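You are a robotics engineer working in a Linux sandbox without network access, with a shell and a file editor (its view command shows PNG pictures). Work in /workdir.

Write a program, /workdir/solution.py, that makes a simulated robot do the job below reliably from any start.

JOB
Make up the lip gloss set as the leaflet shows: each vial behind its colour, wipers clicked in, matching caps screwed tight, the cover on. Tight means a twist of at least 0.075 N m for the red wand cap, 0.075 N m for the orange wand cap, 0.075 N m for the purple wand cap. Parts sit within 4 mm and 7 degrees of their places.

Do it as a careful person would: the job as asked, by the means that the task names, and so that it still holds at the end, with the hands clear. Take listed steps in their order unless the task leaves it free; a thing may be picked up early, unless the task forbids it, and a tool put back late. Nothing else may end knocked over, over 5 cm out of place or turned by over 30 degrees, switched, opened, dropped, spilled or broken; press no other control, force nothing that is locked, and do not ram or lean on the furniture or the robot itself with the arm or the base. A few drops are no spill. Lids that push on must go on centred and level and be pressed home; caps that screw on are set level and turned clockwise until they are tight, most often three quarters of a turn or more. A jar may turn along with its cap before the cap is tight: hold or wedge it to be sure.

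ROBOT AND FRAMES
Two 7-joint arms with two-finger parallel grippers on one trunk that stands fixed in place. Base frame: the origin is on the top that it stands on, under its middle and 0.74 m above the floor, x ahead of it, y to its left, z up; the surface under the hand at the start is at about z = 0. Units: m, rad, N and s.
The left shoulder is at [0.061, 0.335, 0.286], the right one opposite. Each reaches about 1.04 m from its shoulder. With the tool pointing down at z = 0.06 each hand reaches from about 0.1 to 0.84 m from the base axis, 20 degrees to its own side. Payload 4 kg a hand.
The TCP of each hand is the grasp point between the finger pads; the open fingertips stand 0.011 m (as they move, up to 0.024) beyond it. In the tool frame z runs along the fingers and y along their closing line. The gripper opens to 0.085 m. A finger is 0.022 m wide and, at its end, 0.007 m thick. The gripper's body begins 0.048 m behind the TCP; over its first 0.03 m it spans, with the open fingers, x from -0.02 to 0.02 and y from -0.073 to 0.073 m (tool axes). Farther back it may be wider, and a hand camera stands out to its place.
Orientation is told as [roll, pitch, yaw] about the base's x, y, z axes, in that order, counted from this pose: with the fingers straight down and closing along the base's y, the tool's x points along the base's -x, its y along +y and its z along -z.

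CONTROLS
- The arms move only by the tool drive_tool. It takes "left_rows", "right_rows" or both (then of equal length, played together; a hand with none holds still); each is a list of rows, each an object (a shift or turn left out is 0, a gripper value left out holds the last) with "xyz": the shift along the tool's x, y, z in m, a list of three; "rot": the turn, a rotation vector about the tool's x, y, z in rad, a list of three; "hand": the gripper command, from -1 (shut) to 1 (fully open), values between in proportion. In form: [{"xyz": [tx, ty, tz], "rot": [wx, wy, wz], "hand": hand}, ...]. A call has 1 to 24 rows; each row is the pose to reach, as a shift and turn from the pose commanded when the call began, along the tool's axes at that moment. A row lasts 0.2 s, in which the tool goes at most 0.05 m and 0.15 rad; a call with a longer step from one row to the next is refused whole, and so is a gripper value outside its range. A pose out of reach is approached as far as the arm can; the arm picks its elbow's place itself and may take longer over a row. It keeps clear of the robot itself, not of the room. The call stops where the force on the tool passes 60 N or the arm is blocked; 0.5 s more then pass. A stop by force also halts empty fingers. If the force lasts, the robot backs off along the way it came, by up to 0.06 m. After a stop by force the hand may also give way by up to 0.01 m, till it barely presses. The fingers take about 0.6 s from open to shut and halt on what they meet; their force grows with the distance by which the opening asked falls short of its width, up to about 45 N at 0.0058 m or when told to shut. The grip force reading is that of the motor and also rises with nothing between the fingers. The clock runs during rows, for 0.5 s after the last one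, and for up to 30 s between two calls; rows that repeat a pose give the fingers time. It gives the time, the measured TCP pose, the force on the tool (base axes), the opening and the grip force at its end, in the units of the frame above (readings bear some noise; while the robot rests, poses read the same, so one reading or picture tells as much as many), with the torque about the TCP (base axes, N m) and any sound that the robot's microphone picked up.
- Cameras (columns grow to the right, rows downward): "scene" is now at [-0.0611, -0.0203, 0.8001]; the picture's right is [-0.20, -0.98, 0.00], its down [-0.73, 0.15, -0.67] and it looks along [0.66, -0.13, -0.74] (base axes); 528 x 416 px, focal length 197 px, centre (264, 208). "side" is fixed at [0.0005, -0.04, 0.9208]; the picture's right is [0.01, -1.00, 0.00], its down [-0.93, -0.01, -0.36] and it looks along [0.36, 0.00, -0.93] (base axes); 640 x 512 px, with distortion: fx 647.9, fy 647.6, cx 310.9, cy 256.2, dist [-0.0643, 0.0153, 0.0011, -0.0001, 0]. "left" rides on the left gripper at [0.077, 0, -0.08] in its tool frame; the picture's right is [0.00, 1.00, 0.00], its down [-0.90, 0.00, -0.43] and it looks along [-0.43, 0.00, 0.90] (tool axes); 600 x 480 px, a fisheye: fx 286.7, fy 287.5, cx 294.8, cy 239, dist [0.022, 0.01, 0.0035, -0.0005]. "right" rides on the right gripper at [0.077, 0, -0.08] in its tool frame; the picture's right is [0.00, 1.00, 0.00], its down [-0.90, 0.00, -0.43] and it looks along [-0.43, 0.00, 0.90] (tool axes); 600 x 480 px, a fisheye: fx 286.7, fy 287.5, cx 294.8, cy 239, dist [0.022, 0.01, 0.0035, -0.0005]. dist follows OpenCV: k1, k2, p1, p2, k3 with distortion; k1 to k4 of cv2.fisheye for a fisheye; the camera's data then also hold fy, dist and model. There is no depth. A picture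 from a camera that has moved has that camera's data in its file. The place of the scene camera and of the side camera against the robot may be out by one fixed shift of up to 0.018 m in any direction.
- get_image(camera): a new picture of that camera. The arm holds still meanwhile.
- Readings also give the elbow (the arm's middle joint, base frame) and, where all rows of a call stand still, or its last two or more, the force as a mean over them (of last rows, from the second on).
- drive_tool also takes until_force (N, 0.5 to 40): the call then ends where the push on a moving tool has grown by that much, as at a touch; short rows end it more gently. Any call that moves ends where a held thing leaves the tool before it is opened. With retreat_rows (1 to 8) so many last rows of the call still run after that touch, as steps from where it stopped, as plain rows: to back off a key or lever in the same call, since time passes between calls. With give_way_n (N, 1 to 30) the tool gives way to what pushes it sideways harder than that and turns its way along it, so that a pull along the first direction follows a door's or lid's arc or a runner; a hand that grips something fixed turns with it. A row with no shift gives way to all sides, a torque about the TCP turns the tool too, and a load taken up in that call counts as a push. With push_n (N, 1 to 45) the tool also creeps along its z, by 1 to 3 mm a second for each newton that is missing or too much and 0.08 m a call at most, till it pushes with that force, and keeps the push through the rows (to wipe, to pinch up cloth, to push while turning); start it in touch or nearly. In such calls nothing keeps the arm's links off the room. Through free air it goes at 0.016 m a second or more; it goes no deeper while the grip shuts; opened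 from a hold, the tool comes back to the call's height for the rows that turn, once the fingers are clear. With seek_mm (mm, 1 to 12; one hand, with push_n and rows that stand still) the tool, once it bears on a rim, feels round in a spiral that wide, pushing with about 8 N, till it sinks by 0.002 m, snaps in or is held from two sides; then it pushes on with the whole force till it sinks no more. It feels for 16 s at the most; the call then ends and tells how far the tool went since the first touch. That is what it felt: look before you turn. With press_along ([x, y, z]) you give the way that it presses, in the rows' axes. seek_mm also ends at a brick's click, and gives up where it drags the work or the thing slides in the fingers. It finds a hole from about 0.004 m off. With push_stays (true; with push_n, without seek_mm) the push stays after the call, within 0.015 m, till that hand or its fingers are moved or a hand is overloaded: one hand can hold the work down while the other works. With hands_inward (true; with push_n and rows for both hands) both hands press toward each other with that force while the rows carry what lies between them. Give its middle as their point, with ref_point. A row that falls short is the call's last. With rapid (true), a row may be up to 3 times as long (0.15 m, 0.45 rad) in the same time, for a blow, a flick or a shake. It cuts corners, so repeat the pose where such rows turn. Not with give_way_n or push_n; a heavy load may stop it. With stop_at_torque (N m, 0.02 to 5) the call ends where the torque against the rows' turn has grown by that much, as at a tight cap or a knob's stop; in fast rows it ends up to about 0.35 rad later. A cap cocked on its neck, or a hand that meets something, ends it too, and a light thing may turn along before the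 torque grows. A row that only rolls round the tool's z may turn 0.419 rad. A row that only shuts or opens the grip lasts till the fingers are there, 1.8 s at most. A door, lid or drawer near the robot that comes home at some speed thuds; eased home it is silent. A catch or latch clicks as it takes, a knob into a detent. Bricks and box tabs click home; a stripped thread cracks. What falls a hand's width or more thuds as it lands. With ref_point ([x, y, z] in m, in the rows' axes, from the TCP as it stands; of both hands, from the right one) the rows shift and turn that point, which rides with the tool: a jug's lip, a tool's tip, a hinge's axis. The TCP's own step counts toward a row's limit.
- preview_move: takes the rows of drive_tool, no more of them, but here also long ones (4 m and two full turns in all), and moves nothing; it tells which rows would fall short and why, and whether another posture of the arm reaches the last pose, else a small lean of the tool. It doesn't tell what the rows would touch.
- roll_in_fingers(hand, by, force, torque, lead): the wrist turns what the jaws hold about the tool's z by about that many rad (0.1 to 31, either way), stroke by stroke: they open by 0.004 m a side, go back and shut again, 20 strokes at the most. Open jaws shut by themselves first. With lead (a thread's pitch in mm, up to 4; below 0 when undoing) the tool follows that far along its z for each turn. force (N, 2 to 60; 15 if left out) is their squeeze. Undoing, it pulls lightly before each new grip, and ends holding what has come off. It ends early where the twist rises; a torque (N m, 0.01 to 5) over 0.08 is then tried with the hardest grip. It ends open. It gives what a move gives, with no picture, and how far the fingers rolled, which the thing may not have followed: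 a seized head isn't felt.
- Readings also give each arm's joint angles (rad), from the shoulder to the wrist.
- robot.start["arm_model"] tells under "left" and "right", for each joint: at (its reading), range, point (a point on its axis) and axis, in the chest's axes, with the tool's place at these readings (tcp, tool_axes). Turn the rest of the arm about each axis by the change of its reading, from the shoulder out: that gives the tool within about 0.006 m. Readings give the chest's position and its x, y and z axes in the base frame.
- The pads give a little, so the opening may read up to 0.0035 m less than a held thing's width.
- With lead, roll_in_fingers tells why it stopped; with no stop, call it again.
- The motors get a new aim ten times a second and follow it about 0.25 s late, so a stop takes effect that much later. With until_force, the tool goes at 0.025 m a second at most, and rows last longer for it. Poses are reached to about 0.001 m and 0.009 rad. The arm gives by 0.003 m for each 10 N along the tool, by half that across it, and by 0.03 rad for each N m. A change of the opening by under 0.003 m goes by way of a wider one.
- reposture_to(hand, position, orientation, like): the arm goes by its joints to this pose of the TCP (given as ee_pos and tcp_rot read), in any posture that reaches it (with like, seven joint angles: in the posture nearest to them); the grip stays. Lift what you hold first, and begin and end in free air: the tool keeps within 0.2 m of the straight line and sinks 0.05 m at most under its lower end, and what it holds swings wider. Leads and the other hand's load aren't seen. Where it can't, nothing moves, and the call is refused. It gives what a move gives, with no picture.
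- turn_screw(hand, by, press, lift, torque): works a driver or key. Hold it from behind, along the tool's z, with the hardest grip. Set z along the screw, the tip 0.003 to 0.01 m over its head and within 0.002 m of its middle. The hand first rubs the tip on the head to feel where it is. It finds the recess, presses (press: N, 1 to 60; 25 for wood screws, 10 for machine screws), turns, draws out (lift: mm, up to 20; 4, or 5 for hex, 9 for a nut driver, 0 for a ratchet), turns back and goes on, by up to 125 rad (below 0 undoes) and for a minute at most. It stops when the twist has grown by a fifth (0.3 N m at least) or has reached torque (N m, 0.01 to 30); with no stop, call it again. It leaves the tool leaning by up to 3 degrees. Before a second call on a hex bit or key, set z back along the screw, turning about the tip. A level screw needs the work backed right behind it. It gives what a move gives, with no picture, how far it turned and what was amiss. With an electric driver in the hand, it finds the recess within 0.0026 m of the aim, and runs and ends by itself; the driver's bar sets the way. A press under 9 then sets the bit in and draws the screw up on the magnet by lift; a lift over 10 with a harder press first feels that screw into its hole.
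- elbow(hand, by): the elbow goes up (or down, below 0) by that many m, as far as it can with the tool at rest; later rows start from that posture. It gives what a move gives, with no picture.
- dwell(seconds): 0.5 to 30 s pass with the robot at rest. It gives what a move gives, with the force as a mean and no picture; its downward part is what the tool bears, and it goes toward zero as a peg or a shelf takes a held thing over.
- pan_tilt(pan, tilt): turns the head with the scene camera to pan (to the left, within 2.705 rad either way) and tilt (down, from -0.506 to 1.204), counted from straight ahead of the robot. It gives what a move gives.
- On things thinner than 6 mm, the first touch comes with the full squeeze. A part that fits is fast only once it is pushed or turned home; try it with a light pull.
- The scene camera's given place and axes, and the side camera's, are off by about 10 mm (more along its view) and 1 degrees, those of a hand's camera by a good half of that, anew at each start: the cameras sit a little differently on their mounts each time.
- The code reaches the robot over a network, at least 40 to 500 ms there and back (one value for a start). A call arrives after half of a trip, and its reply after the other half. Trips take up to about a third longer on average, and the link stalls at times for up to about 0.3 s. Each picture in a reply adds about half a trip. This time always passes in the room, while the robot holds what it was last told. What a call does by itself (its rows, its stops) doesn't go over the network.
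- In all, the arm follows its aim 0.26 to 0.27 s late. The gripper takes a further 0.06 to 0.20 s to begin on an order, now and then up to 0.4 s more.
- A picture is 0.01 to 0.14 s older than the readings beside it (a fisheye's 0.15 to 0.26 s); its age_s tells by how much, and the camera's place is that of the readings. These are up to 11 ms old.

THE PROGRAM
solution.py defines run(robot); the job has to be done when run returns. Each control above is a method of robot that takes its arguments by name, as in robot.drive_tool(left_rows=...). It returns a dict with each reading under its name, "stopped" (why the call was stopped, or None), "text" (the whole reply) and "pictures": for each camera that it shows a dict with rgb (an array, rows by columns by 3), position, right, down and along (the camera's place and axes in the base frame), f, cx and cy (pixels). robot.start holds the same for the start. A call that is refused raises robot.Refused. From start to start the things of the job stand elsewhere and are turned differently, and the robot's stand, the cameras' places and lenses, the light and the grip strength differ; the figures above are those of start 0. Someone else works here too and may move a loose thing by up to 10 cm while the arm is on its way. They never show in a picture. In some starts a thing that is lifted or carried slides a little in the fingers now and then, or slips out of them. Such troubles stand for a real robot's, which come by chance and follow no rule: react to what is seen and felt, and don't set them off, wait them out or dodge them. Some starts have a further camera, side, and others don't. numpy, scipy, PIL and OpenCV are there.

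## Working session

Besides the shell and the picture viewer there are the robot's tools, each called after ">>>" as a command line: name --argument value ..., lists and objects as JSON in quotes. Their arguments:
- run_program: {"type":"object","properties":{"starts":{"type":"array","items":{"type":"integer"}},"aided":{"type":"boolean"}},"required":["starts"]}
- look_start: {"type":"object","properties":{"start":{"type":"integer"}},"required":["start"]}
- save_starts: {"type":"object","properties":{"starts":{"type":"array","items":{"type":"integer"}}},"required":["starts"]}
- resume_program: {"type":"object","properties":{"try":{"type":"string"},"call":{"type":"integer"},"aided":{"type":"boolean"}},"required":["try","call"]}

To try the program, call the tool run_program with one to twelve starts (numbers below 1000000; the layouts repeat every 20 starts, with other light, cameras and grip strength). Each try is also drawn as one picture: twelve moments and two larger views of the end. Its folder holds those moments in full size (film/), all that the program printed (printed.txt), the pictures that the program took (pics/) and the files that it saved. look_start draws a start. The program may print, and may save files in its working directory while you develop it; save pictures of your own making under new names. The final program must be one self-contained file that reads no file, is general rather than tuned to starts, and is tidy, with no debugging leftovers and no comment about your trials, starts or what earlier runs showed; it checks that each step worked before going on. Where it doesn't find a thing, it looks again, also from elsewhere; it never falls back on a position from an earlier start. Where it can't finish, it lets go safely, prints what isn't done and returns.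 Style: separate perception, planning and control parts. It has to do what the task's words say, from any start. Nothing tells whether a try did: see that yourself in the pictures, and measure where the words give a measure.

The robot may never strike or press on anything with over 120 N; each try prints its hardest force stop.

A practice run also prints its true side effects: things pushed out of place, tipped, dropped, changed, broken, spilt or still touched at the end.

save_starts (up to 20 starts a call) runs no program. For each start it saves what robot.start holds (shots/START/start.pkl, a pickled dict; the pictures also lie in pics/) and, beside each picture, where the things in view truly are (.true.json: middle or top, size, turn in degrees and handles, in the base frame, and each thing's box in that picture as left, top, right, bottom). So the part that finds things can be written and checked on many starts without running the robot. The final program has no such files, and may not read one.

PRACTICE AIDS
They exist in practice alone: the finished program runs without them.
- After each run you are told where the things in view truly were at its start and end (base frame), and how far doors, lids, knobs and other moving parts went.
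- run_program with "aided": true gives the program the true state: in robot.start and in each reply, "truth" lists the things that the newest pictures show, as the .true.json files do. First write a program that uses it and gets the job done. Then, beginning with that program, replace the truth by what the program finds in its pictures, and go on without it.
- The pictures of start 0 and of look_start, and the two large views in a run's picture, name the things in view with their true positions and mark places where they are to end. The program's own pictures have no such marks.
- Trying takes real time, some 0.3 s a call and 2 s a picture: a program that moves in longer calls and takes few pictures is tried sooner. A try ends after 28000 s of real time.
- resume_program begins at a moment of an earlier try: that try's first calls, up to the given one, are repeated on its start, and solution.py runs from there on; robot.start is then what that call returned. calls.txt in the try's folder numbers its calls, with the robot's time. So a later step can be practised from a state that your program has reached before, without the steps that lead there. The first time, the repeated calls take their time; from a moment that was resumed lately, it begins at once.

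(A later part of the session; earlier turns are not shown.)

>>> run_program --starts '[7,13,0,9]' --aided true

```text
start 7: the program ran to its end; ended at 552 s after 289 calls; force stops 0; side effects: none; picture: runs/011_start7/film.png
truly, at the start (base frame, m): gloss stand middle [0.257, 0.11, 0.015], turned 0.0 degrees; red gloss vial middle [0.368, 0.344, 0.044], turned -105.0 degrees; orange gloss vial middle [0.339, 0.31, 0.044], turned 89.0 degrees; purple gloss vial middle [0.37, 0.401, 0.044], turned 177.0 degrees; clear cover middle [0.383, -0.182, 0.058], turned -107.0 degrees; white wiper middle [0.317, 0.408, 0.017], turned 101.0 degrees; red wand cap middle [0.276, -0.205, 0.055], turned -107.0 degrees; white wiper middle [0.297, 0.363, 0.017], turned -105.0 degrees; orange wand cap middle [0.309, -0.101, 0.055], turned -107.0 degrees; white wiper middle [0.284, 0.326, 0.017], turned 119.0 degrees; purple wand cap middle [0.314, -0.144, 0.054], turned -58.0 degrees; wand board middle [0.335, -0.167, 0.032], turned -107.0 degrees; gloss set leaflet middle [0.568, 0.12, 0.133], turned -90.0 degrees; vial board middle [0.334, 0.353, 0.009], turned -105.0 degrees
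truly, at the end (base frame, m): gloss stand middle [0.257, 0.11, 0.015], turned 0.0 degrees; red gloss vial middle [0.411, 0.574, 0.011], turned 179.0 degrees; orange gloss vial middle [0.401, 0.501, 0.035], turned 122.0 degrees; purple gloss vial middle [0.373, 0.402, 0.044], turned 176.0 degrees; clear cover middle [0.344, -0.318, 0.051], turned -179.0 degrees; white wiper middle [0.097, 0.155, 0.006], turned -1.0 degrees; red wand cap middle [0.318, -0.307, 0.009], turned -77.0 degrees; white wiper middle [0.358, 0.181, 0.008], turned 25.0 degrees; orange wand cap middle [0.188, -0.047, 0.011], turned -70.0 degrees; white wiper middle [0.262, 0.32, 0.015], turned -26.0 degrees; purple wand cap middle [0.375, -0.032, 0.011], turned -108.0 degrees; vial board middle [0.337, 0.359, 0.009], turned -105.0 degrees; wand board middle [0.335, -0.166, 0.032], turned -107.0 degrees; gloss set leaflet middle [0.568, 0.12, 0.133], turned -90.0 degrees

start 13: the program crashed; ended at 5 s after 1 calls; force stops 0; side effects: none; picture: runs/011_start13/film.png
truly, at the start (base frame, m): gloss stand middle [0.292, 0.043, 0.015], turned -46.0 degrees; red gloss vial middle [0.389, 0.291, 0.044], turned -92.0 degrees; orange gloss vial middle [0.387, 0.236, 0.044], turned -92.0 degrees; purple gloss vial middle [0.402, 0.364, 0.044], turned 97.0 degrees; clear cover middle [0.372, -0.252, 0.058], turned -69.0 degrees; white wiper middle [0.309, 0.36, 0.017], turned -109.0 degrees; red wand cap middle [0.304, -0.338, 0.055], turned -69.0 degrees; white wiper middle [0.316, 0.294, 0.017], turned -92.0 degrees; orange wand cap middle [0.264, -0.235, 0.055], turned -69.0 degrees; white wiper middle [0.314, 0.239, 0.017], turned -92.0 degrees; purple wand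 cap middle [0.284, -0.286, 0.055], turned -69.0 degrees; wand board middle [0.326, -0.27, 0.032], turned -69.0 degrees; gloss set leaflet middle [0.568, 0.02, 0.133], turned -90.0 degrees; vial board middle [0.354, 0.292, 0.009], turned -92.0 degrees
truly, at the end (base frame, m): gloss stand middle [0.292, 0.043, 0.015], turned -46.0 degrees; red gloss vial middle [0.389, 0.291, 0.044], turned -92.0 degrees; orange gloss vial middle [0.387, 0.236, 0.044], turned -92.0 degrees; purple gloss vial middle [0.402, 0.364, 0.044], turned 97.0 degrees; clear cover middle [0.372, -0.252, 0.058], turned -69.0 degrees; white wiper middle [0.309, 0.36, 0.017], turned -109.0 degrees; red wand cap middle [0.304, -0.338, 0.055], turned -69.0 degrees; white wiper middle [0.316, 0.294, 0.017], turned -92.0 degrees; orange wand cap middle [0.264, -0.235, 0.055], turned -69.0 degrees; white wiper middle [0.314, 0.239, 0.017], turned -92.0 degrees; purple wand cap middle [0.284, -0.286, 0.055], turned -69.0 degrees; wand board middle [0.326, -0.27, 0.032], turned -69.0 degrees; vial board middle [0.354, 0.292, 0.009], turned -92.0 degrees; gloss set leaflet middle [0.568, 0.02, 0.133], turned -90.0 degrees
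Traceback (most recent call last):
  File "solution.py", line 816, in run
    try: _run(robot)
         ~~~~^^^^^^^
  File "solution.py", line 758, in run
    p=park(a); x=min(p[0,3],a.pose[0,3]); a.follow([frame([x,p[1,3],a.pose[2,3]],a.pose[:3,:3])],[frame([x,*p[1:3,3]],a.pose[:3,:3])]); a.reposture(p); a.look()
                                          ~~~~~~~~^^^^^^^^^^^^^^^^^^^^^^^^^^^^^^^^^^^^^^^^^^^^^^^^^^^^^^^^^^^^^^^^^^^^^^^^^^^^^^^^^^^^
  File "solution.py", line 692, in follow
    raise Setback(f"the {self.side} arm was stopped: {stopped}")
<run_path>.Setback: the left arm was stopped: stopped in row 19 (left hand): the arm was blocked (upper arm on something outside); the commanded pose is now the measured one

start 0: the program ran to its end; ended at 407 s after 275 calls; force stops 1, the hardest at 60 N; side effects: none; picture: runs/011_start0/film.png
truly, at the start (base frame, m): gloss stand middle [0.431, 0.026, 0.015], turned 143.0 degrees; red gloss vial middle [0.429, 0.255, 0.044], turned -86.0 degrees; orange gloss vial middle [0.433, 0.2, 0.044], turned -86.0 degrees; purple gloss vial middle [0.425, 0.31, 0.044], turned -86.0 degrees; clear cover middle [0.409, -0.249, 0.058], turned -116.0 degrees; white wiper middle [0.344, 0.305, 0.017], turned 153.0 degrees; red wand cap middle [0.3, -0.257, 0.055], turned -116.0 degrees; white wiper middle [0.348, 0.245, 0.017], turned -131.0 degrees; orange wand cap middle [0.338, -0.135, 0.054], turned -26.0 degrees; white wiper middle [0.356, 0.206, 0.017], turned -143.0 degrees; purple wand cap middle [0.324, -0.207, 0.055], turned -116.0 degrees; gloss set leaflet middle [0.618, 0.02, 0.133], turned -90.0 degrees; wand board middle [0.364, -0.227, 0.032], turned -116.0 degrees; vial board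 middle [0.394, 0.252, 0.009], turned -86.0 degrees
truly, at the end (base frame, m): gloss stand middle [0.431, 0.026, 0.015], turned 143.0 degrees; red gloss vial middle [0.352, 0.501, 0.011], turned -172.0 degrees; orange gloss vial middle [0.4, 0.499, 0.035], turned -63.0 degrees; purple gloss vial middle [0.422, 0.307, 0.044], turned -85.0 degrees; clear cover middle [0.455, -0.341, 0.054], turned -174.0 degrees; white wiper middle [0.158, 0.232, 0.006], turned -24.0 degrees; red wand cap middle [0.414, -0.428, 0.011], turned -36.0 degrees; white wiper middle [0.359, 0.183, 0.018], turned -121.0 degrees; orange wand cap middle [0.181, -0.067, 0.011], turned 23.0 degrees; white wiper middle [0.359, 0.208, 0.015], turned 175.0 degrees; purple wand cap middle [0.349, -0.05, 0.011], turned -37.0 degrees; vial board middle [0.392, 0.249, 0.009], turned -85.0 degrees; wand board middle [0.364, -0.227, 0.032], turned -116.0 degrees

start 9: the program ran to its end; ended at 410 s after 257 calls; force stops 0; side effects: gs red cap on the floor; picture: runs/011_start9/film.png
truly, at the start (base frame, m): gloss stand middle [0.256, 0.008, 0.015], turned -180.0 degrees; red gloss vial middle [0.369, 0.327, 0.044], turned -108.0 degrees; orange gloss vial middle [0.352, 0.274, 0.044], turned -108.0 degrees; purple gloss vial middle [0.385, 0.379, 0.044], turned -108.0 degrees; clear cover middle [0.357, -0.154, 0.058], turned -95.0 degrees; white wiper middle [0.316, 0.401, 0.017], turned -108.0 degrees; red wand cap middle [0.258, -0.201, 0.055], turned -95.0 degrees; white wiper middle [0.286, 0.366, 0.017], turned -142.0 degrees; orange wand cap middle [0.267, -0.091, 0.055], turned -95.0 degrees; white wiper middle [0.282, 0.297, 0.017], turned -108.0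 degrees; purple wand cap middle [0.262, -0.146, 0.055], turned -95.0 degrees; wand board middle [0.307, -0.15, 0.032], turned -95.0 degrees; gloss set leaflet middle [0.564, 0.053, 0.133], turned -90.0 degrees; vial board middle [0.335, 0.337, 0.009], turned -108.0 degrees
truly, at the end (base frame, m): gloss stand middle [0.256, 0.008, 0.015], turned -180.0 degrees; red gloss vial middle [0.434, 0.482, 0.011], turned -91.0 degrees; orange gloss vial middle [0.356, 0.59, 0.011], turned -10.0 degrees; purple gloss vial middle [0.385, 0.379, 0.044], turned -108.0 degrees; clear cover middle [0.437, -0.324, 0.049], turned -177.0 degrees; white wiper middle [0.11, 0.249, 0.006], turned -45.0 degrees; red wand cap middle [0.491, -1.142, -0.729], turned -3.0 degrees; white wiper middle [0.286, 0.365, 0.017], turned -142.0 degrees; orange wand cap middle [0.167, -0.052, 0.011], turned -67.0 degrees; white wiper middle [0.27, 0.297, 0.017], turned 71.0 degrees; purple wand cap middle [0.363, -0.021, 0.011], turned -28.0 degrees; vial board middle [0.336, 0.337, 0.009], turned -108.0 degrees; wand board middle [0.307, -0.15, 0.032], turned -95.0 degrees
```

```bash
cd /workdir; ls dev runs | head -100; wc -l dev/*.py; cat dev/mk.sh
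```

```text
dev:
a5.py
col.py
dbg.py
dv.py
e1.py
e2.py
e3.py
e4.py
e5.py
e6.py
eh.py
eh5.py
g2.py
g3.py
g4.py
geo.py
lib0.py
m.py
mk.sh
mt.pkl
p0_head.py
p1_see.py
p3_plan.py
p4_ctrl.py
swivel.py
tr.sh
trf.sh

runs:
002_start0
003_start13
003_start5
004_start5
005_start5
006_start5
007_start5
008_start5
009_start5
010_start14
010_start3
010_start4
011_start0
011_start13
011_start7
011_start9
   11 dev/a5.py
   23 dev/col.py
   38 dev/dbg.py
   31 dev/dv.py
   31 dev/e1.py
   39 dev/e2.py
   94 dev/e3.py
   57 dev/e4.py
   78 dev/e5.py
   52 dev/e6.py
   17 dev/eh.py
   33 dev/eh5.py
   20 dev/g2.py
   21 dev/g3.py
   36 dev/g4.py
   68 dev/geo.py
   61 dev/lib0.py
   20 dev/m.py
  183 dev/p0_head.py
  330 dev/p1_see.py
   65 dev/p3_plan.py
  149 dev/p4_ctrl.py
   14 dev/swivel.py
 1471 total
#!/bin/bash
# mk.sh            -> final solution.py ; mk.sh dbg [exp.py] -> with tracing
cd /workdir/dev
if [ "$1" = dbg ]; then cat p[0-9]_*.py $2 dbg.py > ../solution.py; else cat p[0-9]_*.py > ../solution.py; fi
python3 -m py_compile ../solution.py && rm -rf ../__pycache__
```

```bash
cd /workdir/dev; cat p0_head.py p1_see.py
```

```text
"""Make up the lip gloss set: vials into the stand, wipers clicked in, caps screwed tight, cover on.

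Perception fits the parts' outlines to pictures of the hand cameras, whose mounts are calibrated
on the stand.  Planning chooses the hand, the grasp and the path.  Control drives the arms.
The job ties them together and checks each step by sight and by touch.

Poses are 4 x 4 matrices in the base frame; units are m, rad and N.
"""
import itertools
from dataclasses import dataclass, field
from functools import cached_property

import cv2
import numpy as np
from scipy.ndimage import gaussian_filter1d
from scipy.spatial.transform import Rotation

# ======================================================================================
# Dimensions
# ======================================================================================

COLOURS = ("red", "orange", "purple")
SIDES = ("left", "right")

BOARD_TOP = 0.009
RACK_TOP = 0.064

STAND_HALF = (0.062, 0.018)
STAND_TOP = 0.030
PLINTH_HALF = (0.069, 0.025)
PLINTH_TOP = 0.010
SOCKET_HALF = 0.0115
SOCKET_FLOOR = 0.013
SOCKETS = (-0.042, 0.0, 0.042)

VIAL_HALF = 0.0109
VIAL_SHOULDER = 0.060
VIAL_HEIGHT = 0.070
NECK_RADIUS = 0.008

WIPER_RADIUS = 0.0072
WIPER_BORE = 0.0045
WIPER_FOOT = 0.004
WIPER_HEIGHT = 0.015

CAP_RADIUS = 0.0109
CAP_HEIGHT = 0.0306
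CAP_BAND = 0.002
WAND_LENGTH = 0.050

COVER_HALF = (0.065, 0.021)
COVER_HEIGHT = 0.098
BADGE_RADIUS = 0.009

FULL_OPENING = 0.085
CAMERA_PLACE = (0.077, 0.0, -0.080)
CAMERA_PITCH = np.radians(25.5)

# ======================================================================================
# Geometry
# ======================================================================================

UP = np.array([0.0, 0.0, 1.0])
TOOL_DOWN = np.diag([-1.0, 1.0, -1.0, 1.0])


def frame(position=(0, 0, 0), rotation=np.eye(3)):
    pose = np.eye(4)
    pose[:3, :3], pose[:3, 3] = rotation, position
    return pose


def shift(x=0.0, y=0.0, z=0.0):
    return frame((x, y, z))


def turn(x=0.0, y=0.0, z=0.0):
    """The turn by a rotation vector."""
    return frame(rotation=Rotation.from_rotvec([x, y, z]).as_matrix())


def inverse(pose):
    return frame(-pose[:3, :3].T @ pose[:3, 3], pose[:3, :3].T)


def apply(pose, points):
    return np.asarray(points, float) @ pose[:3, :3].T + pose[:3, 3]


def rotation_vector(pose):
    return Rotation.from_matrix(pose[:3, :3]).as_rotvec()


def nudged(pose, step):
    """The pose after a shift and a turn (six numbers) along its own axes."""
    return pose @ shift(*step[:3]) @ turn(*step[3:])


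def raised(pose, height):
    return shift(z=height) @ pose


def heading(pose):
    return np.arctan2(pose[1, 0], pose[0, 0])


def tilt(pose):
    return np.arccos(np.clip(pose[2, 2], -1, 1))


def wrap(angle):
    return (angle + np.pi) % (2 * np.pi) - np.pi


def length(vectors):
    return np.linalg.norm(vectors, axis=-1)


def unit(vectors):
    return vectors / (length(vectors)[..., None] + 1e-12)


def ramp(values, low, high):
    return np.clip((values - low) / (high - low), 0, 1)


def tool_pose(position, yaw=0.0, lean=0.0, roll=0.0):
    """A tool pose counted from straight down; a positive lean brings the camera on top."""
    return frame(position, Rotation.from_euler("xyz", [roll, lean, yaw]).as_matrix()) @ TOOL_DOWN


def tool_angles(pose):
    """Yaw, lean and roll of a tool pose."""
    return Rotation.from_matrix((pose @ TOOL_DOWN)[:3, :3]).as_euler("xyz")[::-1]


def fingertip_reach(opening):
    """How far the fingertips stand beyond the TCP; they swing forward as the gripper shuts."""
    return 0.024 - 0.057 + np.sqrt(0.057 ** 2 - (opening / 2 - 0.006) ** 2)


@dataclass
class Box:
    """A box between two corners that are given in its own frame."""
    pose: np.ndarray
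    low: tuple
    high: tuple

    def moved(self, pose):
        return Box(pose @ self.pose, self.low, self.high)

    def corners(self):
        return apply(self.pose, list(itertools.product(*zip(self.low, self.high))))

    def distance(self, points):
        """Distance of each point from the box, below zero inside it."""
        local = apply(inverse(self.pose), points)
        beyond = np.maximum(np.subtract(self.low, local), local - self.high)
        return length(np.maximum(beyond, 0)) + np.minimum(beyond.max(-1), 0)

    def hides(self, eye, points):
        """For each point, whether the box lies between it and the eye."""
        to_local = inverse(self.pose)
        start = apply(to_local, eye)
        way = apply(to_local, points) - start + 1e-12
        first, second = (self.low - start) / way, (self.high - start) / way
        enter, leave = np.minimum(first, second).max(-1), np.maximum(first, second).min(-1)
        return (enter < leave) & (enter < 1) & (leave > 0)


def block(half_x, half_y, bottom, top):
    return Box(np.eye(4), (-half_x, -half_y, bottom), (half_x, half_y, top))


def circle(radius, z, count=28):
    angles = np.linspace(0, 2 * np.pi, count, endpoint=False)
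    return np.c_[radius * np.cos(angles), radius * np.sin(angles), np.full(count, z)]


def rectangle(half_x, half_y, z, x=0.0):
    return np.array([(x + i * half_x, j * half_y, z) for i, j in ((1, 1), (-1, 1), (-1, -1), (1, -1))])


# ======================================================================================
# Perception: cameras and pictures
# ======================================================================================

TABLE_COLOUR = np.array([139.0, 120.0, 92.5])
HUES = {"red": (-17, 20), "orange": (-53, -24), "purple": (32, 80)}


class HandCamera:
    """A fisheye on a gripper.  Its mount and its colour balance are learnt during the run."""

    def __init__(self, picture):
        self.focal = np.array([picture["f"], picture["fy"]])
        self.centre = np.array([picture["cx"], picture["cy"]])
        self.warp = np.r_[np.asarray(picture["dist"])[::-1], 1.0]
        self.mount = shift(*CAMERA_PLACE) @ turn(y=-CAMERA_PITCH) @ turn(z=np.pi / 2)
        self.gain = None

    def balance(self, rgb):
        """Set the gains from the table's wood, which fills most of a picture from above."""
        pixels = cv2.blur(rgb[:len(rgb) * 5 // 8], (5, 5)).reshape(-1, 3) + 1.0
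        red, blue = np.log(pixels[:, [0, 2]] / pixels[:, [1]]).T
        lit = pixels[:, 1] > 30
        warmth = red - blue
        wood = lit & (abs(warmth - np.percentile(warmth[lit], 65)) < 0.15)
        level = np.median(pixels[wood, 1]) * np.exp([np.median(red[wood]), 0, np.median(blue[wood])])
        self.gain = (TABLE_COLOUR / level).astype(np.float32)

    def pixels(self, points):
        radius = length(points[..., :2]) + 1e-12
        angle = np.arctan2(radius, points[..., 2])
        scale = angle * np.polyval(self.warp, angle ** 2) / radius
        return self.centre + self.focal * points[..., :2] * scale[..., None]

    def rays(self, pixels):
        flat = (np.asarray(pixels, float) - self.centre) / self.focal
        angle = radius = length(flat)
        for _ in range(6):
            angle = radius / np.polyval(self.warp, angle ** 2)
        return np.concatenate([unit(flat) * np.sin(angle)[..., None], np.cos(angle)[..., None]], -1)


def sample(image, pixels):
    """Bilinear samples of an image at an array of pixel places."""
    grid = np.asarray(pixels, np.float32)
    rows = grid.reshape(len(grid), -1, 2)
    values = cv2.remap(image, rows, None, cv2.INTER_LINEAR, borderMode=cv2.BORDER_REPLICATE)
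    return values.reshape(grid.shape[:-1] + image.shape[2:])


def hand_boxes(opening):
    """The fingers and the gripper's body, in the tool frame."""
    gap, tip = opening / 2, fingertip_reach(opening)
    finger = [((-0.0115, gap, tip - 0.038), (0.0115, gap + 0.008, tip)),
              ((-0.0115, gap + 0.008, tip - 0.038), (0.0115, gap + 0.016, tip - 0.018)),
              ((-0.019, gap + 0.002, -0.048), (0.019, gap + 0.036, tip - 0.036))]
    boxes = [Box(turn(z=angle), *corners) for angle in (0, np.pi) for corners in finger]
    return boxes + [block(0.02, 0.073, -0.078, -0.048)]


class View:
    """One picture of a hand camera with the tool pose that it was taken from."""

    def __init__(self, camera, rgb, tool, opening):
        if camera.gain is None:
            camera.balance(rgb)
        self.camera, self.tool, self.opening = camera, tool, opening
        self.rgb = rgb.astype(np.float32) * camera.gain
        self.hand = [box.moved(tool) for box in hand_boxes(opening)]

    @property
    def pose(self):
        return self.tool @ self.camera.mount

    @property
    def eye(self):
        return self.pose[:3, 3]

    def project(self, points):
        return self.camera.pixels(apply(inverse(self.pose), points))

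    def on_level(self, pixels, height):
        """Where the rays through pixels meet a level plane."""
        rays = self.camera.rays(pixels) @ self.pose[:3, :3].T
        return self.eye + rays * ((height - self.eye[2]) / np.minimum(rays[..., 2:], -1e-3))

    def shows(self, points, screens=()):
        """For each point, whether it is in the picture and behind neither the hand nor a screen."""
        pixels = self.project(points)
        rows, columns = self.rgb.shape[:2]
        seen = ((pixels > 4) & (pixels < (columns - 5, 0.88 * rows))).all(-1)
        seen &= length((pixels - self.camera.centre) / self.camera.focal) < 1.1
        for box in (*self.hand, *screens):
            seen &= ~box.hides(self.eye, points)
        return seen

    @cached_property
    def light(self):
        """Brightness, weighted so that white stands out from wood and copper."""
        return self.rgb @ np.float32([0.1, 0.5, 0.4])

    @cached_property
    def tint(self):
        """Near zero on wood and on all greys, well above it on the three gloss colours."""
        return self.rgb @ np.float32([1.18, -2.0, 0.82])

    @cached_property
    def paint(self):
        """For each gloss colour, how much each pixel looks like it (0 to 1)."""
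        logs = np.log(cv2.GaussianBlur(self.rgb, (0, 0), 0.7) + 3)
        red, blue = logs[..., 0] - logs[..., 1], logs[..., 2] - logs[..., 1]
        hue = np.degrees(np.arctan2(blue, red))
        vivid = ramp(red + 0.48 * blue, 0.08, 0.17) * ramp(logs.max(-1), np.log(28), np.log(40))
        return {colour: (vivid * ramp(hue, low - 4, low) * ramp(hue, high + 4, high)).astype(np.float32)
                for colour, (low, high) in HUES.items()}


# ======================================================================================
# Perception: outlines and their fit to pictures
# ======================================================================================

@dataclass
class Stroke:
    """Directed edges in a thing's frame.  The cue is what is stronger on their left as seen:
    "light" or a gloss colour; "any" stands for a change of either sign."""
    starts: np.ndarray
    ends: np.ndarray
    cue: str


def loop(corners, cue):
    return Stroke(corners, np.roll(corners, -1, 0), cue)


def silhouette(corners, eye, cue):
    """The outline of a convex body as seen from the eye."""
    along = unit(corners.mean(0) - eye)
    across = unit(np.cross(along, np.eye(3)[np.argmin(abs(along))]))
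    rays = corners - eye
    flat = np.c_[rays @ across, rays @ np.cross(across, along)] / (rays @ along)[:, None]
    return loop(corners[cv2.convexHull(np.float32(1000 * flat), returnPoints=False).ravel()], cue)


class Shape:
    """What a thing looks like: its strokes as seen from an eye in its frame, and the boxes
    of its own that hide some of them."""
    middle = (0.0, 0.0, 0.0)
    screens = ()

    def strokes(self, eye):
        raise NotImplementedError


class StandShape(Shape):
    middle = (0.0, 0.0, STAND_TOP)

    def __init__(self, contents=()):
        self.screens = tuple(contents)

    def strokes(self, eye):
        sockets = [loop(rectangle(SOCKET_HALF, SOCKET_HALF, STAND_TOP, x)[::-1], "light") for x in SOCKETS]
        return [loop(rectangle(*STAND_HALF, STAND_TOP), "light"), *sockets]


class VialShape(Shape):
    middle = (0.0, 0.0, VIAL_SHOULDER / 2)
    screens = (block(NECK_RADIUS, NECK_RADIUS, VIAL_SHOULDER, VIAL_HEIGHT),)
    body = block(VIAL_HALF, VIAL_HALF, 0, VIAL_SHOULDER).corners()

    def __init__(self, colour):
        self.colour = colour

    def strokes(self, eye):
        return [silhouette(self.body, eye, self.colour)]


class CapShape(VialShape):
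    middle = (0.0, 0.0, CAP_HEIGHT / 2)
    screens = ()
    body = np.r_[circle(CAP_RADIUS, CAP_BAND), circle(CAP_RADIUS, CAP_HEIGHT)]


class WiperRingShape(Shape):
    """The white ring that a wiper's flange shows from above."""
    middle = (0.0, 0.0, WIPER_HEIGHT)

    def strokes(self, eye):
        return [loop(circle(WIPER_RADIUS, WIPER_HEIGHT), "light"),
                loop(circle(WIPER_BORE, WIPER_HEIGHT, 20)[::-1], "light")]


class CoverShape(Shape):
    middle = (0.0, 0.0, COVER_HEIGHT)

    def strokes(self, eye):
        rim, top = rectangle(*COVER_HALF, 0), rectangle(*COVER_HALF, COVER_HEIGHT)
        return [loop(top, "any"), silhouette(np.r_[rim, top], eye, "any"),
                loop(circle(BADGE_RADIUS, COVER_HEIGHT), "any")]


@dataclass
class Edges:
    """Points of an outline (in the thing's frame) and the picture's edges matched to them."""
    view: View
    points: np.ndarray
    pixels: np.ndarray
    normals: np.ndarray
    found: np.ndarray

    def misses(self, pose):
        """How many pixels each point lies outside its edge."""
        return ((self.view.project(apply(pose, self.points)) - self.pixels) * self.normals).sum(1)

    def slopes(self, pose, pivot):
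        """How the misses change as the points shift and turn along the axes of a pivot pose."""
        points = apply(pose, self.points)
        moved = self.view.project(points[:, None] + 1e-5 * pivot[:3, :3].T)
        along = ((moved - self.view.project(points)[:, None]) * self.normals[:, None]).sum(-1) / 1e-5
        return np.c_[along, np.cross(apply(inverse(pivot), points), along)]


def stroke_points(view, pose, stroke, screens, spacing=3.0):
    """Visible points along a stroke, with their pixels and outward normals in the picture."""
    spans = length(view.project(apply(pose, stroke.ends)) - view.project(apply(pose, stroke.starts)))
    counts = np.clip(spans / spacing - 1, 1, 40).astype(int)
    edge = np.repeat(np.arange(len(counts)), counts)
    share = np.concatenate([np.arange(1, count + 1) / (count + 1) for count in counts])
    ways = (stroke.ends - stroke.starts)[edge]
    points = stroke.starts[edge] + share[:, None] * ways
    seen = view.shows(apply(pose, points), screens)
    points, ways = points[seen], ways[seen]
    pixels = view.project(apply(pose, points))
    tangents = unit(view.project(apply(pose, points + 1e-3 * ways)) - pixels)
    return points, pixels, np.c_[-tangents[:, 1], tangents[:, 0]]


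def nearest_edges(view, pixels, normals, cue, reach):
    """Along each normal, the offset of the likeliest edge within reach, and whether there is one."""
    per_pixel, margin = 4, 10
    offsets = np.arange(-int(reach * per_pixel) - margin, int(reach * per_pixel) + margin + 1) / per_pixel
    lines = pixels[:, None] + offsets[:, None] * normals[:, None]
    aside = np.c_[normals[:, 1], -normals[:, 0]][:, None]
    image = {"light": view.light, "any": view.rgb}.get(cue, view.tint)
    profiles = sum(sample(image, lines + k * aside) for k in (-1, 0, 1)) / 3
    fall = -gaussian_filter1d(profiles, 0.65 * per_pixel, axis=1, order=1) * per_pixel
    if cue == "any":
        fall = length(fall)
    peaks = (fall >= np.roll(fall, 1, 1)) & (fall > np.roll(fall, -1, 1)) & (abs(offsets) <= reach)
    peaks &= fall > {"light": 4.0, "any": 2.5}.get(cue, 2.0)
    if cue in COLOURS:
        paint = sample(view.paint[cue], lines)
        peaks &= np.roll(paint, 6, 1) - np.roll(paint, -margin, 1) > 0.3
    merit = peaks * np.sqrt(abs(fall)) * np.exp(-0.5 * (offsets / reach) ** 2)
    rows, best = np.arange(len(pixels)), merit.argmax(1)
    before, at, after = (fall[rows, best + k] for k in (-1, 0, 1))
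    between = np.clip(0.5 * (before - after) / np.minimum(before - 2 * at + after, -1e-6), -1, 1)
    return offsets[best] + between / per_pixel, merit[rows, best] > 0


def match_edges(view, shape, pose, reach, screens=()):
    screens = [*screens, *(box.moved(pose) for box in shape.screens)]
    columns = [[np.zeros((0, 3))], [np.zeros((0, 2))], [np.zeros((0, 2))], [np.zeros(0, bool)]]
    for stroke in shape.strokes(apply(inverse(pose), view.eye)):
        points, pixels, normals = stroke_points(view, pose, stroke, screens)
        if len(points):
            offsets, found = nearest_edges(view, pixels, normals, stroke.cue, reach)
            for column, values in zip(columns, (points, pixels + offsets[:, None] * normals, normals, found)):
                column.append(values)
    return Edges(view, *map(np.concatenate, columns))


@dataclass
class Fit:
    """A fitted pose, the share of its visible outline that lies on edges, and those edges."""
    pose: np.ndarray
    support: float
    edges: list = field(default_factory=list)


def freedom(across=0.02, height=1e-5, tip=1e-5, spin=0.3):
    """How far a fit may shift and turn a thing, as standard deviations along level axes."""
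    return np.array([across, across, height, tip, tip, spin])


def robust_step(slopes, misses, scale, gone, allowed):
    """One Gauss-Newton step that discounts stray edges and holds to a prior."""
    weights = 1 / (1 + (misses / scale) ** 2)
    prior = 1 / allowed ** 2
    normal = slopes.T @ (weights[:, None] * slopes) + np.diag(prior)
    return -np.linalg.solve(normal, slopes.T @ (weights * misses) + prior * gone)


def fit_shape(shape, guess, views, allowed, screens=(), reach=8.0, axes=np.eye(3)):
    """Move a shape from a guess until its outline lies on the views' edges.
    It may shift and turn about its middle, along the given axes, as far as allowed."""
    pivot = frame(apply(guess, shape.middle), axes)
    held, gone = inverse(pivot) @ guess, np.zeros(6)
    reaches = [r for r in (24, 16, 12, 8, 8, 5, 3, 2, 2) if r <= reach]
    for span in reaches:
        edges = [match_edges(view, shape, pivot @ held, span, screens) for view in views]
        for _ in range(3):
            misses = np.concatenate([e.misses(pivot @ held)[e.found] for e in edges])
            slopes = np.concatenate([e.slopes(pivot @ held, pivot)[e.found] for e in edges])
            step = robust_step(slopes, misses, max(0.4, span / 4), gone, allowed)
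            pivot, gone = nudged(pivot, step), gone + step
    pose = pivot @ held
    good = np.concatenate([e.found & (abs(e.misses(pose)) < 1.2) for e in edges])
    return Fit(pose, good.sum() / max(len(good), 16), edges)


def calibrate_mount(camera, fits):
    """Refine a camera's mount from fits of the resting stand in views from several poses.
    Returns the stand's pose, or None, with the mount unchanged, if the views disagree."""
    edges = [fit.edges[0] for fit in fits]
    last = fits[-1].pose
    stand, first_mount = shift(*last[:2, 3]) @ turn(z=heading(last)), camera.mount
    flips = [turn(z=np.pi * (np.cos(heading(fit.pose) - heading(last)) < 0)) for fit in fits]
    allowed, gone = np.r_[freedom(0.1, spin=1.0), [0.02] * 3, [0.02] * 3], np.zeros(12)
    for scale in (30, 10, 3, 1, 0.5, 0.5, 0.5):
        misses = [e.misses(stand @ flip)[e.found] for e, flip in zip(edges, flips)]
        slopes = [np.c_[e.slopes(stand @ flip, stand), -e.slopes(stand @ flip, e.view.pose)][e.found]
                  for e, flip in zip(edges, flips)]
        step = robust_step(np.concatenate(slopes), np.concatenate(misses), scale, gone, allowed)
        stand, camera.mount, gone = nudged(stand, step[:6]), nudged(camera.mount, step[6:]), gone + step
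    if max(np.median(abs(miss)) for miss in misses) > 0.7:
        camera.mount = first_mount
        return None
    return stand
```

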